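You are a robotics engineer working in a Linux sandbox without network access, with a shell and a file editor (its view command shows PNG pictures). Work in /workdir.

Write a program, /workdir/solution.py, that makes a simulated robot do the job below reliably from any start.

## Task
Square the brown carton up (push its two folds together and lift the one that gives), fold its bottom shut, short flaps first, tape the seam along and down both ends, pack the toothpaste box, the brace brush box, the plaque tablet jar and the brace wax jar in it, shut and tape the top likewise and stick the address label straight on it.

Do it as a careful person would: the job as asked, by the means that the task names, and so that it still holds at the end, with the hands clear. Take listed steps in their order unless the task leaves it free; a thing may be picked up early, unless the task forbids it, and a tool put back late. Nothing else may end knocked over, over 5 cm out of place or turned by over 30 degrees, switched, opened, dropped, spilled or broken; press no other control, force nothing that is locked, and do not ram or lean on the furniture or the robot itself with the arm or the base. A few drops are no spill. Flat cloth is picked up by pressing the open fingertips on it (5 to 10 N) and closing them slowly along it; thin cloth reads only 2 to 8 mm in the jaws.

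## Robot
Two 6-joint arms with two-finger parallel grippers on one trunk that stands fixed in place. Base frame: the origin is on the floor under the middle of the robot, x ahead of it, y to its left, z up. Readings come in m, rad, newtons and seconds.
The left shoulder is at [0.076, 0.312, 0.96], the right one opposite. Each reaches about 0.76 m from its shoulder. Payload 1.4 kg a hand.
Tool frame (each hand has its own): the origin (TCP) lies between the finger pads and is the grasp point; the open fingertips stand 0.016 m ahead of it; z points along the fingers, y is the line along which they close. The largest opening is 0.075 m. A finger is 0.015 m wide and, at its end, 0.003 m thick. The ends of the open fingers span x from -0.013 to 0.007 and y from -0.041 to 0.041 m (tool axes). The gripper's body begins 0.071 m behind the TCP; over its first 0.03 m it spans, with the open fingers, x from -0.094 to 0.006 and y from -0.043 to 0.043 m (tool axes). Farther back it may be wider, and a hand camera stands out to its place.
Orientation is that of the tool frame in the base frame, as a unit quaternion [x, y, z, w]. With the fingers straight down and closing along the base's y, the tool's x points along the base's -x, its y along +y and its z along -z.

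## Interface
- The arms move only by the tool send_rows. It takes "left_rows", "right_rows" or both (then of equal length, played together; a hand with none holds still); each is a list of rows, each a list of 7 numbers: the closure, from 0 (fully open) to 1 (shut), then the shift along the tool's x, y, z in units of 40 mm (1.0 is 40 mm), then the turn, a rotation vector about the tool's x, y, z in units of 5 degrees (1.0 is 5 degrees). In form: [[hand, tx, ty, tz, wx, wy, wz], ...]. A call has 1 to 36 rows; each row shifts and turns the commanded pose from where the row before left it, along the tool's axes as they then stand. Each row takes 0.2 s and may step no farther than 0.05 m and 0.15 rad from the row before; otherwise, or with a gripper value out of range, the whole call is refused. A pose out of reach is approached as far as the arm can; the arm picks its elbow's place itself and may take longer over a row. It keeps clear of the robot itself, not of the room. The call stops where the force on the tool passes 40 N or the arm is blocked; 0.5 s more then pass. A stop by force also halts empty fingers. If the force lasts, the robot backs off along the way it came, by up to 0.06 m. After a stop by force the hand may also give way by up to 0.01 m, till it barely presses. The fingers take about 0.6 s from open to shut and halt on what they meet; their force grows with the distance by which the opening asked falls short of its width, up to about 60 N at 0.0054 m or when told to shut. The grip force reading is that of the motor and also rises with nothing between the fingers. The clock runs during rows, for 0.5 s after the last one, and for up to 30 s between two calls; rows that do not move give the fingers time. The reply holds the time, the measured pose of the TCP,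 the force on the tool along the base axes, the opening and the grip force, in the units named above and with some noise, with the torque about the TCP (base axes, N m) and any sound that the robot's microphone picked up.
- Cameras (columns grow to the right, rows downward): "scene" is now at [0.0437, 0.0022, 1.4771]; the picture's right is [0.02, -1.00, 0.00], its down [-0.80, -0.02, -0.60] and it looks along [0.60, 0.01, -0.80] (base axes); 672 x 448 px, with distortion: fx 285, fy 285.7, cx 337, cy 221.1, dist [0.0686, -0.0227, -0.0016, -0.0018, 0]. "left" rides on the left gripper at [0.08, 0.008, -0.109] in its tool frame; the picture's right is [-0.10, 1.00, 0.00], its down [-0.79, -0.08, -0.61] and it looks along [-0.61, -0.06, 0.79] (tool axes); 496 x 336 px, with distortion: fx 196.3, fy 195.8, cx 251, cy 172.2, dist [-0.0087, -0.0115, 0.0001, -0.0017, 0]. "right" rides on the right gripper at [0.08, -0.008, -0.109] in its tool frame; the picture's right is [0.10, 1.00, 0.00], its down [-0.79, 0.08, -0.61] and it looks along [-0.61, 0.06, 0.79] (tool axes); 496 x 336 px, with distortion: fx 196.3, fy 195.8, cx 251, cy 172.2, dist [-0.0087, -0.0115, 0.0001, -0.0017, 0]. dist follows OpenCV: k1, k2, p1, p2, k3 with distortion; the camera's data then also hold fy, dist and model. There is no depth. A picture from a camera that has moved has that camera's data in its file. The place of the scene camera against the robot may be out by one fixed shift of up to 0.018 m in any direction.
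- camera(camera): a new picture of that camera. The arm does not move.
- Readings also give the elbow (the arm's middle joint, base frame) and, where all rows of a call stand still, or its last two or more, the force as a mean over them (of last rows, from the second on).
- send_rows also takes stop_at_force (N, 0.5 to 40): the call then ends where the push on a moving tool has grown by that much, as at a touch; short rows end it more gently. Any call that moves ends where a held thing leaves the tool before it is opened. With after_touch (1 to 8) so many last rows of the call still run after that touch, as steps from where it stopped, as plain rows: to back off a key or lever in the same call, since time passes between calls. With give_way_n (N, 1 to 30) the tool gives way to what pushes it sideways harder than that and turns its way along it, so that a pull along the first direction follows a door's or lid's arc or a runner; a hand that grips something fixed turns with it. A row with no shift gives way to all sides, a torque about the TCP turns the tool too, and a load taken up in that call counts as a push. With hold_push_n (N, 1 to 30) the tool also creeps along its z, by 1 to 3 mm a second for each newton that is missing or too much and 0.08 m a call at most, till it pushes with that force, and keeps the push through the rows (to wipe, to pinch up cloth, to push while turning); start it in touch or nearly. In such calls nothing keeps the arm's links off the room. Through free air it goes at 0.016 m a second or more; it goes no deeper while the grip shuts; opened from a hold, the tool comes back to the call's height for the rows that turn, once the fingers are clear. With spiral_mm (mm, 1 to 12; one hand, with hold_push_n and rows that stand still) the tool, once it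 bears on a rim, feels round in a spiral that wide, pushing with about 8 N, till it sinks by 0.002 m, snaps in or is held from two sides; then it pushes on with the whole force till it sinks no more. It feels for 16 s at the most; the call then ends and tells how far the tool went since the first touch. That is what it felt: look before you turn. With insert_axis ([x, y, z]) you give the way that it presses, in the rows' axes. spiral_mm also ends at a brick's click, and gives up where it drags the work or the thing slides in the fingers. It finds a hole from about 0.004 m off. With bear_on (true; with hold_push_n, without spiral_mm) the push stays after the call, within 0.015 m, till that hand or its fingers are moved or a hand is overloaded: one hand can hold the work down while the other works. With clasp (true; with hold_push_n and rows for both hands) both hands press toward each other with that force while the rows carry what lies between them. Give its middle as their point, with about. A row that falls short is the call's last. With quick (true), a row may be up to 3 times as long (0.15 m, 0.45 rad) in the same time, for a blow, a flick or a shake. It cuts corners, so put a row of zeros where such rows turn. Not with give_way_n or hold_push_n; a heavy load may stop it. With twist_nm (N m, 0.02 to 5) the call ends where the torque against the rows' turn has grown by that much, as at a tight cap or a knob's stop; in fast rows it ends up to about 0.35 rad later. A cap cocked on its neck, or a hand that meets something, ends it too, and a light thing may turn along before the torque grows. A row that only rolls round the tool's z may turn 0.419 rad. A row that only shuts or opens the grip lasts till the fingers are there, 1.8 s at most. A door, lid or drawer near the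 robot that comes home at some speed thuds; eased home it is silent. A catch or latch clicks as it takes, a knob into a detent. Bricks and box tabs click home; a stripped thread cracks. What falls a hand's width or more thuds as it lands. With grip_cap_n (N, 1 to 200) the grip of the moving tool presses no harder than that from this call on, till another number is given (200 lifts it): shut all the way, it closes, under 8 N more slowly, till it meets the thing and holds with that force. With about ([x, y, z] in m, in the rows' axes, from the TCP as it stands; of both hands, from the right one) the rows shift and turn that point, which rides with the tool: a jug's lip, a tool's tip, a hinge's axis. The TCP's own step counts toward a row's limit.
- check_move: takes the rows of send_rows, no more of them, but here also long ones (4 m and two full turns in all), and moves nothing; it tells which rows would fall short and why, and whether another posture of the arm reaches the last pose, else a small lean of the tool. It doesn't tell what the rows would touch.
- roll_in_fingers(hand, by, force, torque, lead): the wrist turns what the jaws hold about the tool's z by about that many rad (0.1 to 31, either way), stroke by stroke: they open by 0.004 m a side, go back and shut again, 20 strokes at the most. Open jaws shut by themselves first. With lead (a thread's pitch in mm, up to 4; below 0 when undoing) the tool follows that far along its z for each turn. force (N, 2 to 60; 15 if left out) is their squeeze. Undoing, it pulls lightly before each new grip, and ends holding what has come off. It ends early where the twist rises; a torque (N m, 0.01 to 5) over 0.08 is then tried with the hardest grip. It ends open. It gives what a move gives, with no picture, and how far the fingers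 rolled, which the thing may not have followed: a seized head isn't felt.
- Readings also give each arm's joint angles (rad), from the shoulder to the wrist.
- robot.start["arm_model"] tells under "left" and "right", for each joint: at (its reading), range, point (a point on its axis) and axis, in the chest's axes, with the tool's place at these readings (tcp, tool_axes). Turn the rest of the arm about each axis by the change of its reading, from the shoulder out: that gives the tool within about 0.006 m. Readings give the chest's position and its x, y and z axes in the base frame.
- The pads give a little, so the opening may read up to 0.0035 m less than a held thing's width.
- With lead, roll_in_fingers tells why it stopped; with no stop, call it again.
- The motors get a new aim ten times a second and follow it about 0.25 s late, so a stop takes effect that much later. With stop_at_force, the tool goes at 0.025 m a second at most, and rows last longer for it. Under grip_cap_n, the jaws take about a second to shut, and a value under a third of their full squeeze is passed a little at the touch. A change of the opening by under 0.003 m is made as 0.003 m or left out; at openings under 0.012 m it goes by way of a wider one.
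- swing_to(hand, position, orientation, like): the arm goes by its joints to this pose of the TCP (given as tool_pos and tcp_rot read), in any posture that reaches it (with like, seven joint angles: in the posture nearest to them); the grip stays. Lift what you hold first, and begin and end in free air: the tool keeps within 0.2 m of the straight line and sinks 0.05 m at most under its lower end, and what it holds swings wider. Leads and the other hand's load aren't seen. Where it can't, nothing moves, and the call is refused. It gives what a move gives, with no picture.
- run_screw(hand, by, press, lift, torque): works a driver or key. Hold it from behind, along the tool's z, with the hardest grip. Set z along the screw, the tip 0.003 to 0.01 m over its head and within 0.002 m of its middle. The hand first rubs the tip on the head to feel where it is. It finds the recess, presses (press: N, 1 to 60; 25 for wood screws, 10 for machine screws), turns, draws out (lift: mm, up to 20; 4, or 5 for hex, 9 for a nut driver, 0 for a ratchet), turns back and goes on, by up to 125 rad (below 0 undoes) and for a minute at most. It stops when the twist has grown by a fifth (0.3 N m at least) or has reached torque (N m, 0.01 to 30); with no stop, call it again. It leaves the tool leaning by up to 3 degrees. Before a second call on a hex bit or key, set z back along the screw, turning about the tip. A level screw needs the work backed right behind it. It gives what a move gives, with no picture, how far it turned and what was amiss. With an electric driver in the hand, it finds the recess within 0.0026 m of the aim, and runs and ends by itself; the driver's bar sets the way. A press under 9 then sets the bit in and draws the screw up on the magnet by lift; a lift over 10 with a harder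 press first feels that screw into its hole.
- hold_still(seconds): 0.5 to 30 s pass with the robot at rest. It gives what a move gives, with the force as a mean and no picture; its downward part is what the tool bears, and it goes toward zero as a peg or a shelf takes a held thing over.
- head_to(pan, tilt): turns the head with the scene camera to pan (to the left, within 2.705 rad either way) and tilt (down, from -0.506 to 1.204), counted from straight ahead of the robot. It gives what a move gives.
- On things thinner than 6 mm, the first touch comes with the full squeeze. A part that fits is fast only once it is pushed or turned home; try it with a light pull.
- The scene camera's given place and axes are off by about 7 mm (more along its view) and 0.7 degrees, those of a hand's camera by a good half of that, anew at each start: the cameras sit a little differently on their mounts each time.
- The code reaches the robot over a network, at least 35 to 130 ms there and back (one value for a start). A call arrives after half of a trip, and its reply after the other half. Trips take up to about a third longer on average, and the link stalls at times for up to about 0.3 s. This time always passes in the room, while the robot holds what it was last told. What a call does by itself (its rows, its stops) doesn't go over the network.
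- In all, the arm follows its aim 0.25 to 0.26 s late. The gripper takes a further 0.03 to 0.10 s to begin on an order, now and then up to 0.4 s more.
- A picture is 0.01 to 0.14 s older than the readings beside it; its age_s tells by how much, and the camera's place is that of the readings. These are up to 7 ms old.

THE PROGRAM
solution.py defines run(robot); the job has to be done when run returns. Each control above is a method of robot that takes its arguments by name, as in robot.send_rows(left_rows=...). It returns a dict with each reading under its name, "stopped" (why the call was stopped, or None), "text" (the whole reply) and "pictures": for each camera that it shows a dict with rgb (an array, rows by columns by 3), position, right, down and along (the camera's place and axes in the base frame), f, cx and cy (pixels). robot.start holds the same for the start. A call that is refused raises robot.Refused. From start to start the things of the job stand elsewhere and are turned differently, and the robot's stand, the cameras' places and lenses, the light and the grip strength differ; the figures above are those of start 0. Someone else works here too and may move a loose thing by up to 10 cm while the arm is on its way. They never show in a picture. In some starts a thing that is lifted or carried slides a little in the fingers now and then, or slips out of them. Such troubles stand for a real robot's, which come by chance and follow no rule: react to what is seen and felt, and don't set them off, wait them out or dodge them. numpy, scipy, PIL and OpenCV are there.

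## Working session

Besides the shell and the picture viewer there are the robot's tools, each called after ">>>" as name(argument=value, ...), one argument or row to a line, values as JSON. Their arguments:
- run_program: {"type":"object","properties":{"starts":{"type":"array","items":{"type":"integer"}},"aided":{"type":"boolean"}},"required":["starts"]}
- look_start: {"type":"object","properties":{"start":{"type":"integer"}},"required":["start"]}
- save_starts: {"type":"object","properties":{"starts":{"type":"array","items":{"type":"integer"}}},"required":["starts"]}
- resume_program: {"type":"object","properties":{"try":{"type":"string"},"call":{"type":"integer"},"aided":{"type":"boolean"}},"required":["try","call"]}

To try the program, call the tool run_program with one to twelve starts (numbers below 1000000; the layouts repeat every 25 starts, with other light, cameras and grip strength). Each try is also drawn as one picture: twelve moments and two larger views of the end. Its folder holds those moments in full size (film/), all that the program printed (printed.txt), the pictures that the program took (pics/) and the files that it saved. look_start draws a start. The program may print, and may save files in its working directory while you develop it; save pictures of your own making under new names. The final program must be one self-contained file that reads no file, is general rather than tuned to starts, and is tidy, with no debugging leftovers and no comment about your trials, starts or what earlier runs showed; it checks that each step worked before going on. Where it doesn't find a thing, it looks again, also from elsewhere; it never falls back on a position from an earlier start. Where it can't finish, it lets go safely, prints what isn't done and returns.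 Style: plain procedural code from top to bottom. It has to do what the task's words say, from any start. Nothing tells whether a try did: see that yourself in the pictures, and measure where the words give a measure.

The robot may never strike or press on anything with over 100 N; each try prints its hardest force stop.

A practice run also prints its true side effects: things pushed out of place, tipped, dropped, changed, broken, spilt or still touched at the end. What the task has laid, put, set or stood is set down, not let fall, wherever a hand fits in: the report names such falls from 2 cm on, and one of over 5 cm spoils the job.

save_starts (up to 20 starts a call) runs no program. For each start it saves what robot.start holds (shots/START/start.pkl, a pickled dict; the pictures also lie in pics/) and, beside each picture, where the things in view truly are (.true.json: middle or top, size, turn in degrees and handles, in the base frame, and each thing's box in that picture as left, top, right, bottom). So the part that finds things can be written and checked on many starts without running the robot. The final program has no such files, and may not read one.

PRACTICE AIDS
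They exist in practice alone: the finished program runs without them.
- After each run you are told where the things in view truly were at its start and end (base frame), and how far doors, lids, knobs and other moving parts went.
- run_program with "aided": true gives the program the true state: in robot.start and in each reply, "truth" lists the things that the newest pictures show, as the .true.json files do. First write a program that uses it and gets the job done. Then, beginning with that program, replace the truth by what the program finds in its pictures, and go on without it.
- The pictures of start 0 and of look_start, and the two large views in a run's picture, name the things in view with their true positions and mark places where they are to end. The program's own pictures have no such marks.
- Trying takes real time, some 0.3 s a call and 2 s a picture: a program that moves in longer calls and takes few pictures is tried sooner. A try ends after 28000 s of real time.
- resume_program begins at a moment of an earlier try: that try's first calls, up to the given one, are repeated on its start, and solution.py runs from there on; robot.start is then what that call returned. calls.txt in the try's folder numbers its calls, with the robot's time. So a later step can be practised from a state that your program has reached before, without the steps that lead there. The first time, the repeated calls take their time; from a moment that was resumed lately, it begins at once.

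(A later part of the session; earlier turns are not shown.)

```bash
cd /workdir && ls && wc -l dev/core.py dev/job.py dev/dbg.py && ls runs | tail -8
```

```text
dev
pics
runs
shots
solution.py
start0
tmp
tools
  538 dev/core.py
 1078 dev/job.py
   83 dev/dbg.py
 1699 total
088_start0
088_start2
088_start4
088_start9
089_start2
089_start9
090_start2
090_start9
```

```bash
cd /workdir && cat dev/core.py
```

```text
"""Square up a flat carton, tape its bottom, pack it, tape its top and label it.

Poses are (position, rotation matrix) in a calibrated frame in which the table top is level.
The carton's own axes are v (across the seam), u (along the seam) and w (toward the flaps being worked).
"""
import re
from contextlib import suppress
from types import SimpleNamespace

import cv2
import numpy as np
from scipy.linalg import block_diag
from scipy.ndimage import gaussian_filter1d, maximum_filter1d, uniform_filter1d
from scipy.optimize import least_squares
from scipy.spatial.transform import Rotation

S = SimpleNamespace()
SIDES = ("left", "right")
TABLE = 0.74
JAWS = 0.075
TIP = 0.016


class Trouble(Exception):
    """A step did not work out."""


def require(condition, what):
    if not condition:
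        raise Trouble(what)


# ---------------------------------------------------------------- geometry

def V(*values):
    return np.array(values, float)


X, Y, Z = np.eye(3)
DOWN = np.diag([-1.0, 1.0, -1.0])


def size(v):
    return float(np.linalg.norm(v))


def unit(v):
    return np.asarray(v, float) / size(v)


def sin(degrees):
    return np.sin(np.radians(degrees))


def cos(degrees):
    return np.cos(np.radians(degrees))


def heading(v):
    return float(np.degrees(np.arctan2(v[1], v[0])))


def wrap(degrees, period=360):
    return (degrees + period / 2) % period - period / 2


def rot(axis, degrees):
    K = np.array([[0, -axis[2], axis[1]], [axis[2], 0, -axis[0]], [-axis[1], axis[0], 0]])
    return np.eye(3) + sin(degrees) * K + (1 - cos(degrees)) * K @ K


def rz(degrees):
    return rot(Z, degrees)


def turned(vector):
    return Rotation.from_rotvec(vector, degrees=True).as_matrix()


def turn_of(R):
    return Rotation.from_matrix(R).as_rotvec(degrees=True)


def lean(azimuth, tilt, roll=0):
    """Fingers down, then tilted to point toward the azimuth, then rolled about themselves."""
    return rz(azimuth) @ rot(Y, -tilt) @ DOWN @ rz(roll)


def on_table(p, height=0.0):
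    return V(p[0], p[1], TABLE + height)


def between(a, b, share, pivot):
    """A pose part way from a to b, such that the tool's point pivot goes straight."""
    R = a[1] @ turned(share * turn_of(a[1].T @ b[1]))
    return (1 - share) * (a[0] + a[1] @ pivot) + share * (b[0] + b[1] @ pivot) - R @ pivot, R


# ---------------------------------------------------------------- the arms' kinematics

LIMITS = np.array([[-148, 173], [-88, 118], [24, 175], [-88, 88], [2, 178], [-118, 118]])
STIFFNESS = np.radians([80, 80, 80, 10, 10, 10])
MIRROR = {"left": -1, "right": 1}
UPPER_ARM, FOREARM, ELBOW_KINK = 0.264, 0.2523, 13.76


def joints(side, p, R):
    """Joint angles in degrees that put the TCP at this pose."""
    s = MIRROR[side]
    wrist = p - 0.1663 * R[:, 2] - 0.044 * R[:, 0] - V(0.06, -0.3 * s, 0.96)
    azimuth = heading(wrist)
    ahead, normal = rz(azimuth).T[:2]
    pitch = wrap(heading([R[:, 2] @ ahead, -R[2, 2]]) - 65) + 65
    below = np.cross(normal, ahead * cos(pitch) - Z * sin(pitch))
    a, b = wrist @ ahead - 0.02 - 0.074 * cos(pitch), wrist[2] + 0.074 * sin(pitch)
    bend = np.degrees(np.arccos(np.clip((a * a + b * b - UPPER_ARM ** 2 - FOREARM ** 2) / (2 * UPPER_ARM * FOREARM), -1, 1)))
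    shoulder = heading([b, a]) - heading([UPPER_ARM + FOREARM * cos(bend), FOREARM * sin(bend)])
    elbow = bend + ELBOW_KINK
    return V(s * azimuth, shoulder, elbow, pitch + 90 - shoulder - elbow,
             90 - s * np.degrees(np.arcsin(np.clip(R[:, 2] @ normal, -1, 1))),
             s * heading([R[:, 0] @ below, R[:, 0] @ np.cross(R[:, 2], below)]))


def links(side, q):
    """TCP position, TCP rotation, and a point on and the direction of each joint's axis."""
    s = MIRROR[side]
    A1 = rz(s * q[0])
    A2 = A1 @ rot(Y, q[1])
    A3 = A2 @ rot(Y, q[2] - 90)
    A4 = A3 @ rot(Y, q[3])
    A5 = A4 @ rz(s * (90 - q[4]))
    R = A5 @ rot(X, s * q[5]) @ rot(Y, 90)
    points = np.cumsum([V(0.06, -0.3 * s, 0.96), A1 @ V(0.02, 0, 0), A2 @ V(0, 0, UPPER_ARM),
                        A3 @ V(0.245, 0, 0.06), A4 @ V(0.074, 0, 0), np.zeros(3)], axis=0)
    axes = np.array([s * Z, A1[:, 1], A1[:, 1], A1[:, 1], -s * A4[:, 2], s * A5[:, 0]])
    return points[-1] + R @ V(0.044, 0, 0.1663), R, points, axes


def bent(side, p, R, change):
    """The pose after the joints have turned by a further small change."""
    q = joints(side, p, R)
    (a, A), (b, B) = links(side, q)[:2], links(side, q + change)[:2]
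    return p + b - a, B @ A.T @ R


# The calibration vector: shift and turn of the scene camera, then for each arm its joint offsets,
# the shift of its foot, and shift and turn of its camera. What is known of the thing in view follows.
FIRST = {"left": 6, "right": 21}
DOUBT = np.r_[[0.009] * 3, [0.5] * 3, np.tile(np.r_[[0.25] * 3, [2.2] * 3, [0.006] * 3, [0.0035] * 3, [0.22] * 3], 2)]
N = len(DOUBT)


def true_pose(side, p, R, x=None):
    x = (S.x if x is None else x)[FIRST[side]:]
    p, R = bent(side, p, R, x[:6])
    return p + x[6:9], R


def motor_pose(side, p, R):
    x = S.x[FIRST[side]:]
    return bent(side, p - x[6:9], R, -x[:6])


def room(side, p, R):
    """Degrees left to the nearest joint limit, with nearness to the robot's trunk counted likewise."""
    p, R = motor_pose(side, p, R)
    q = joints(side, p, R)
    camera, forearm = p + R @ V(0.088, 0, -0.118), links(side, q)[2][3]
    trunk = min(max(camera[0] - 0.18, camera[2] - 0.88), max(forearm[0] - 0.21, forearm[2] - 0.92),
                max(forearm[0] - 0.17, forearm[2] - 0.96))
    return min((q - LIMITS[:, 0]).min(), (LIMITS[:, 1] - q).min(), 500 * trunk)


def reachable(side, p, R):
    """This pose, or else the one that keeps the working point's place and leans as little as the joints' limits need."""
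    def misfit(q):
        a, A = links(side, q)[:2]
        return np.r_[2000 * (a - p + (A - R) @ S.pivot[side]), turn_of(R.T @ A)]

    q, (low, high) = joints(side, p, R), (LIMITS + [2, -2]).T
    if (low <= q).all() and (q <= high).all():
        return p, R
    return links(side, least_squares(misfit, np.clip(q, low + 1, high - 1), bounds=(low, high), max_nfev=30).x)[:2]


def loaded(side, p, R, *loads):
    """The aim at which the soft arm stands at (p, R) while it exerts the (force, point) loads."""
    points, axes = links(side, joints(side, p, R))[2:]
    torque = sum(np.cross(axes, point - points) @ force for force, point in loads)
    return bent(side, p, R, torque / STIFFNESS)


def at(side, point, R, force=None, gap=None):
    """A way point with the fingertips at a point, pushing with a force, and the jaws this far apart."""
    p = point - R[:, 2] * TIP
    if force is not None:
        p, R = loaded(side, p, R, (V(*force), point))
    return p, R, gap


# ---------------------------------------------------------------- moving

REST = {side: (V(0.24, -0.46 * s, 1.0), rz(-35 * s) @ DOWN) for side, s in MIRROR.items()}


def read_pose(side):
    return V(*S.reply[side + "_tool_pos"]), Rotation.from_quat(S.reply[side + "_tcp_rot"]).as_matrix()


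def pose(side):
    return true_pose(side, *read_pose(side))


def aim(side):
    return true_pose(side, *S.aim[side])


def tips(side):
    p, R = pose(side)
    return p + R[:, 2] * TIP


def opening(side):
    return S.reply[side + "_gripper_width"]


def play(paths, excuses=3, **options):
    """Send equally long paths of (position, rotation, gap) for one or both hands.

    The path goes on after a row that fell a little short, and after empty fingers have brushed something.
    """
    for first in range(0, max(map(len, paths.values())), 36):
        rows, ends = {}, {}
        for side, path in paths.items():
            p, R = S.aim[side]
            rows[side + "_rows"] = []
            for q, Q, gap in path[first:first + 36]:
                q, Q = reachable(side, *motor_pose(side, q, Q))
                row = [1 - gap / JAWS, *(R.T @ (q - p) / 0.04), *(turn_of(R.T @ Q) / 5)]
                rows[side + "_rows"].append([float(value) for value in row])
                p, R = q, Q
            ends[side] = (p, R), gap
        try:
            S.reply = S.robot.send_rows(**rows, **options)
        except S.robot.Refused as reason:
            raise Trouble(f"a move was refused ({reason})")
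        text, stopped = S.reply["text"], S.reply["stopped"]
        S.heard += re.findall(r"\b(rip|snap)\b", text)
        cut = stopped or ("out of reach" in text and "out of reach")
        for side, (end, gap) in ends.items():
            S.aim[side], S.gap[side] = read_pose(side) if cut else end, gap
        if cut:
            short = re.search(r"row (\d+) \(.*short by ([\d.]+) m", text)
            emptied = re.search(r"row (\d+) \((\w+) hand\): the held thing left", cut)
            if excuses and short and not stopped and float(short[2]) < 0.015:
                done = int(short[1])
            elif excuses and emptied and not S.held[emptied[2]]:
                done = int(emptied[1]) - 1
            else:
                if emptied:
                    S.held[emptied[2]] = None
                raise Trouble(f"a move was cut short ({cut})")
            remainder = {side: path[first + done:] or path[-1:] for side, path in paths.items()}
            return go(**remainder, step=0.045, turn=8, excuses=excuses - 1, **options)


def travel(ways, leg, wait, options):
    """Lead the hands through their way points together; leg says how one way point leads to the next."""
    ways = {side: way if isinstance(way, list) else [way] for side, way in ways.items() if way is not None}
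    now = {side: (*aim(side), S.gap[side]) for side in ways}
    paths = {side: [] for side in ways}
    for i in range(max(map(len, ways.values()))):
        legs = {}
        for side, way in ways.items():
            goal = (*way[min(i, len(way) - 1)], None)
            goal = tuple(old if new is None else new for old, new in zip(now[side], goal))
            legs[side], now[side] = leg(side, now[side], goal), goal
        count = max(int(steps) + 1 for steps, _ in legs.values())
        for side, (_, place) in legs.items():
            paths[side] += [(*place(k / count), now[side][2]) for k in range(1, count + 1)]
    play({side: path + path[-1:] * wait for side, path in paths.items()}, **options)


def go(left=None, right=None, step=0.04, turn=7.0, wait=0, **options):
    """Straight lines of each hand's working point, by at most step metres and turn degrees a row."""
    def leg(side, a, b):
        pivot = S.pivot[side]
        shift = max(size(b[0] + b[1] @ pivot - a[0] - a[1] @ pivot), size(b[0] - a[0]))
        return max(shift / step, size(turn_of(a[1].T @ b[1])) / turn), lambda f: between(a, b, f, pivot)
    travel({"left": left, "right": right}, leg, wait, options)


def swing(left=None, right=None, wait=0, **options):
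    """Straight lines in joint space, for long ways through free air."""
    def leg(side, a, b):
        q, r = joints(side, *a[:2]), joints(side, *b[:2])
        way = [links(side, q + f * (r - q))[:2] for f in np.linspace(0, 1, 9)]
        steps = max(max(size(n[0] - m[0]) / 0.043, size(turn_of(m[1].T @ n[1])) / 7.5) for m, n in zip(way, way[1:]))
        return 8 * steps, lambda f: b[:2] if f == 1 else links(side, q + f * (r - q))[:2]
    travel({"left": left, "right": right}, leg, wait, options)


def grip(side, gap, cap=200, wait=3, thing=None):
    """Move the jaws alone, and note what they hold from now on."""
    S.held[side] = None
    go(**{side: (*aim(side), gap)}, wait=wait, grip_cap_n=cap)
    S.held[side] = thing


def rest(*sides):
    """Straight up out of the work, then out of the scene camera's view."""
    ways = {}
    for side in sides or SIDES:
        p, R = aim(side)
        if size(p - REST[side][0]) > 0.02:
            high = [V(p[0], p[1], z) for z in np.arange(p[2], 0.985, 0.02) if room(side, V(p[0], p[1], z), R) > 0]
            ways[side] = [(high[-1] if high else p, R), REST[side]]
    if ways:
        swing(**ways)


# ---------------------------------------------------------------- seeing

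def camera_pose(name, picture, x):
    p, R = V(*picture["position"]), np.array([picture["right"], picture["down"], picture["along"]], float).T
    if name == "scene":
        return p + x[:3], turned(x[3:6]) @ R
    offset, mount = S.mount[name]
    R = R @ mount.T
    p, R = true_pose(name, p - R @ offset, R, x)
    x = x[FIRST[name]:]
    return p + R @ (offset + x[9:12]), R @ turned(x[12:15]) @ mount


def develop(name, picture):
    """The undistorted picture with its camera's calibrated pose. Its log colours make shading additive."""
    K = np.array([[picture["f"], 0, picture["cx"]], [0, picture["fy"], picture["cy"]], [0, 0, 1]])
    rgb = cv2.undistort(np.ascontiguousarray(picture["rgb"]), K, np.array(picture["dist"], float))
    p, R = camera_pose(name, picture, S.x)
    return SimpleNamespace(name=name, picture=picture, rgb=rgb, log=np.log(rgb.astype(np.float32) + 8), K=K, p=p, R=R)


def look(name):
    return develop(name, S.robot.camera(camera=name)["pictures"][name])


def pixels(view, points, camera=None):
    p, R = camera or (view.p, view.R)
    q = (points - p) @ R @ view.K.T
    return q[..., :2] / np.maximum(q[..., 2:], 1e-3)


def on_plane(view, uv, z):
    """Where the rays through these pixels meet the level plane at z."""
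    rays = np.insert(np.asarray(uv, float), 2, 1, axis=-1) @ np.linalg.inv(view.K).T @ view.R.T
    return view.p + rays * (z - view.p[2]) / np.minimum(rays[..., 2:], -1e-3)


def hidden(eye, points, quads):
    origin, a, b = quads[:, 0], quads[:, 1] - quads[:, 0], quads[:, 3] - quads[:, 0]
    normal, rays = np.cross(a, b), points - eye
    t = ((origin - eye) * normal).sum(1) / (rays @ normal.T + 1e-12)
    hit = eye + t[..., None] * rays[:, None] - origin
    s, r = (hit * a).sum(2) / (a * a).sum(1), (hit * b).sum(2) / (b * b).sum(1)
    before = (t > 0) & ((1 - t) * np.linalg.norm(rays, axis=1)[:, None] > 0.004)
    return (before & (abs(s - 0.5) < 0.52) & (abs(r - 0.5) < 0.52)).any(1)


def outline(view, shape, z, spacing):
    """Samples on the visible edges: a function giving their pixels for any z, and their normals."""
    def camera(z):
        return view.p + z[:3], turned(z[3:6]) @ view.R

    def edges(z):
        quads = shape(z[6:])
        return quads.reshape(-1, 3), np.roll(quads, -1, 1).reshape(-1, 3)

    def place(z, ahead=0.0):
        a, b = edges(z)
        return pixels(view, a[i] + (f + ahead) * (b - a)[i], camera(z))

    (a, b), (eye, R) = edges(z), camera(z)
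    counts = np.linalg.norm(a - b, axis=1) * view.K[0, 0] / np.linalg.norm((a + b) / 2 - eye, axis=1) / spacing
    counts = np.clip(counts, 1, 40).astype(int)
    i, f = np.repeat(np.arange(len(a)), counts), np.concatenate([(np.arange(k) + 0.5) / k for k in counts])[:, None]
    points, uv = a[i] + f * (b - a)[i], place(z)
    keep = ~hidden(eye, points, shape(z[6:])) & ((points - eye) @ R[:, 2] > 0.03)
    keep &= (uv > 2).all(1) & (uv < V(*view.log.shape[1::-1]) - 3).all(1)
    i, f, uv = i[keep], f[keep], uv[keep]
    keep = ~np.triu(np.linalg.norm(uv[:, None] - uv, axis=2) < 0.6 * spacing, 1).any(0)
    i, f = i[keep], f[keep]
    along = place(z, 0.01) - place(z)
    return place, along[:, ::-1] * [1, -1] / np.linalg.norm(along, axis=1)[:, None]


def edge_strength(view, uv, normal, reach, brown):
    """Edge strength at each half pixel along each sample's normal, and where a gripper hides it."""
    across, along = np.arange(-reach - 6, reach + 6.1, 0.5), np.arange(-4, 5)
    grid = uv[:, None, None] + across[:, None, None] * normal[:, None, None] + along[:, None] * (normal[:, ::-1] * [1, -1])[:, None, None]
    colour = cv2.remap(view.log, grid.reshape(len(uv), -1, 2).astype(np.float32), None, cv2.INTER_LINEAR, borderValue=(2, 2, 2))
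    colour = colour.reshape(len(uv), len(across), len(along), 3).mean(2)
    light, warmth = colour.mean(2), colour[..., 0] - colour[..., 2]
    both = np.stack([light, 2 * warmth], 2)
    steps = 2 * (gaussian_filter1d(both, 2, 1, order=1) - gaussian_filter1d(both, 5, 1, order=1))
    lines = 3.5 * gaussian_filter1d(both, 2.2, 1, order=2)
    e = np.sqrt((steps ** 2 + lines ** 2).sum(2))
    e = e / (e + 1.5 * uniform_filter1d(np.minimum(e, 0.03), 41, 1) + 0.004)
    e = e ** 3 * (e >= maximum_filter1d(e, 7, 1))
    dark = maximum_filter1d((warmth < 0.2) & (light < 4.4), 11, 1) & brown
    if brown:
        e = np.where(dark, 0.012, e * maximum_filter1d((warmth > 0.25) & (warmth < 1.0), 15, 1))
    return e[:, 12:-12], dark[:, 12:-12]


def fit(view, shape, mean, covariance, brown=True):
    """Match a shape's edges to a picture.

    The unknowns z are a shift and a turn of the camera followed by the shape's parameters. Many guesses
    drawn from their prior climb to the nearest edges together and the best one is refined.
    """
    root, n = np.linalg.cholesky(covariance), len(mean)
    y, random = np.zeros(n), np.random.default_rng(0)
    for spread, blurs in ((1, (10, 7, 5, 3.5, 2.5, 2, 2)), (0.25, (5, 3.5, 2.5, 2, 1.5)), (0.05, (2, 1.5, 1.5))):
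        z = mean + root @ y
        place, normal = outline(view, shape, z, 3.5 if view.name == "scene" else 6)
        if len(normal) < 15:
            return SimpleNamespace(z=mean, covariance=covariance, score=0, share=0, count=0)
        uv = place(z)
        J = np.stack([((place(z + 0.05 * column) - uv) * normal).sum(1) / 0.05 for column in root.T], 1)
        JJ = (J[:, :, None] * J[:, None]).reshape(len(J), -1)
        reach = int(min(2.5 * spread * np.median(np.linalg.norm(J, axis=1)) + 6, 60))
        strength, dark = edge_strength(view, uv, normal, reach, brown)
        offsets, rows = np.arange(strength.shape[1]) / 2 - reach, np.arange(len(uv))
        count = int(300 * spread)
        guesses = spread * random.normal(size=(count, n)) * random.uniform(0.2, 1.2, (count, 1))
        for blur in blurs:
            mass, moment = (2.5 * blur * gaussian_filter1d(t, blur, 1, mode="constant") for t in (strength, strength * offsets))
            for _ in range(3):
                k = np.clip(np.rint(2 * (guesses @ J.T + reach)).astype(int), 0, len(offsets) - 1)
                near = mass[rows, k]
                weight = 1.2 * near / (near + 0.1) / blur ** 2
                information = (weight @ JJ).reshape(-1, n, n) + np.eye(n)
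                pull = (weight * moment[rows, k] / (near + 1e-9)) @ J - y
                guesses = np.linalg.solve(information, pull[..., None])[..., 0]
        scores = 0.3 * np.log(1 + near / 0.1).sum(1) - ((guesses + y) ** 2).sum(1) / 2
        best = np.argmax(scores)
        y = y + guesses[best]
    seen = ~dark[rows, k[best]]
    hits = int((near[best] > 0.12)[seen].sum())
    return SimpleNamespace(z=mean + root @ y, covariance=root @ np.linalg.solve(information[best], root.T),
                           score=scores[best], share=hits / max(seen.sum(), 1), count=hits)


def follow(doubt):
    """Begin to estimate a new thing whose parameters are zero within these doubts."""
    S.x = np.r_[S.x[:N], np.zeros(len(doubt))]
    S.P = block_diag(S.P[:N, :N], np.diag(np.square(doubt)))


def sight(view, shape, brown=True):
    """Fit the followed thing in a view. The result's x and P are what the estimate would become (a Kalman step)."""
    view.p, view.R = camera_pose(view.name, view.picture, S.x)
    H = block_diag(np.zeros((6, N)), np.eye(len(S.x) - N))
    for k in range(N):
        p, R = camera_pose(view.name, view.picture, S.x + 0.1 * DOUBT[k] * (np.arange(len(S.x)) == k))
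        H[:6, k] = np.r_[p - view.p, turn_of(R @ view.R.T)] / (0.1 * DOUBT[k])
    noise = np.r_[[0.001] * 3, [0.05] * 3] if view.name == "scene" else np.r_[[0.0015] * 3, [0.25] * 3]
    prior = H @ S.P @ H.T + np.diag(np.r_[noise, np.full(len(S.x) - N, 1e-5)] ** 2)
    mean = np.r_[np.zeros(6), S.x[N:]]
    result = fit(view, shape, mean, prior, brown)
    gain = np.linalg.solve(prior, H @ S.P).T
    result.x, result.P = S.x + gain @ (result.z - mean), S.P - gain @ (prior - result.covariance) @ gain.T
    return result


def believe(result):
    S.x, S.P = result.x, (result.P + result.P.T) / 2


def begin(robot):
    S.robot, S.reply, S.heard, S.taped = robot, robot.start, [], False
    S.x, S.P = np.zeros(N), np.diag(DOUBT ** 2)
    S.aim = {side: read_pose(side) for side in SIDES}
    S.gap, S.held = dict.fromkeys(SIDES, JAWS), dict.fromkeys(SIDES)
    S.pivot = {side: TIP * Z for side in SIDES}
    S.mount, S.tint, S.home = {}, {}, None
    S.box = carton(V(0.45, 0.03), 0, 178, lying=True)
    for side in SIDES:
        (p, R), picture = S.aim[side], robot.start["pictures"][side]
        axes = Rotation.from_matrix(np.array([picture["right"], picture["down"], picture["along"]], float).T).as_matrix()
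        S.mount[side] = R.T @ (V(*picture["position"]) - p), R.T @ axes


# ---------------------------------------------------------------- the carton's shape

WIDTH, LENGTH, BOARD = 0.14, 0.2, 0.0035
HINGE = (0.0505, 0.0467)
FLAP = (0.0705, 0.072)


def panels(skew, upper, lower):
    """Middle planes of walls and flaps in the carton's axes. upper: angles of the far, left, near and right flap."""
    a, b = WIDTH / 2 * V(sin(skew), cos(skew), 0), LENGTH / 2 * Y
    corners, quads = [a - b, a + b, b - a, -a - b], []
    for i in range(4):
        edge = unit(corners[(i + 1) % 4] - corners[i])
        inward, half = V(-edge[1], edge[0], 0), HINGE[i % 2] * Z
        p, q = corners[i] - inward * BOARD / 2, corners[(i + 1) % 4] - inward * BOARD / 2
        quads.append([p - half, q - half, q + half, p + half])
        p, q = p + 0.002 * edge, q - 0.002 * edge
        for sign, angle in ((1, upper[i]), (-1, lower)):
            flap = FLAP[i % 2] * (sign * Z * cos(angle) + inward * sin(angle))
            quads.append([p + sign * half, q + sign * half, q + sign * half + flap, p + sign * half + flap])
    return np.array(quads)


def changed(box, t):
    """The carton with its place, yaw, skew and flap angles changed by t."""
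    return SimpleNamespace(c=box.c + V(t[0], t[1], 0), yaw=box.yaw + t[2], skew=box.skew + t[3],
                           upper=box.upper + t[4:8], lower=box.lower, lying=box.lying)


def carton_quads(box):
    """box.c is the middle of the face that it rests on."""
    quads = panels(box.skew, box.upper, box.lower)
    if box.lying:
        quads = (quads - quads[6].mean(0)) @ rot(Y, -90).T + Z * BOARD / 2
    else:
        quads = quads + Z * (HINGE[0] + (BOARD / 2 if box.lower else FLAP[0]))
    return quads @ rz(box.yaw).T + box.c


def carton(c, yaw, skew, upper=(0, 0, 0, 0), lower=0, lying=False):
    return SimpleNamespace(c=on_table(c), yaw=yaw, skew=skew, upper=V(*upper), lower=lower, lying=lying)


def shape_of(box):
    return lambda t: carton_quads(changed(box, t))
```

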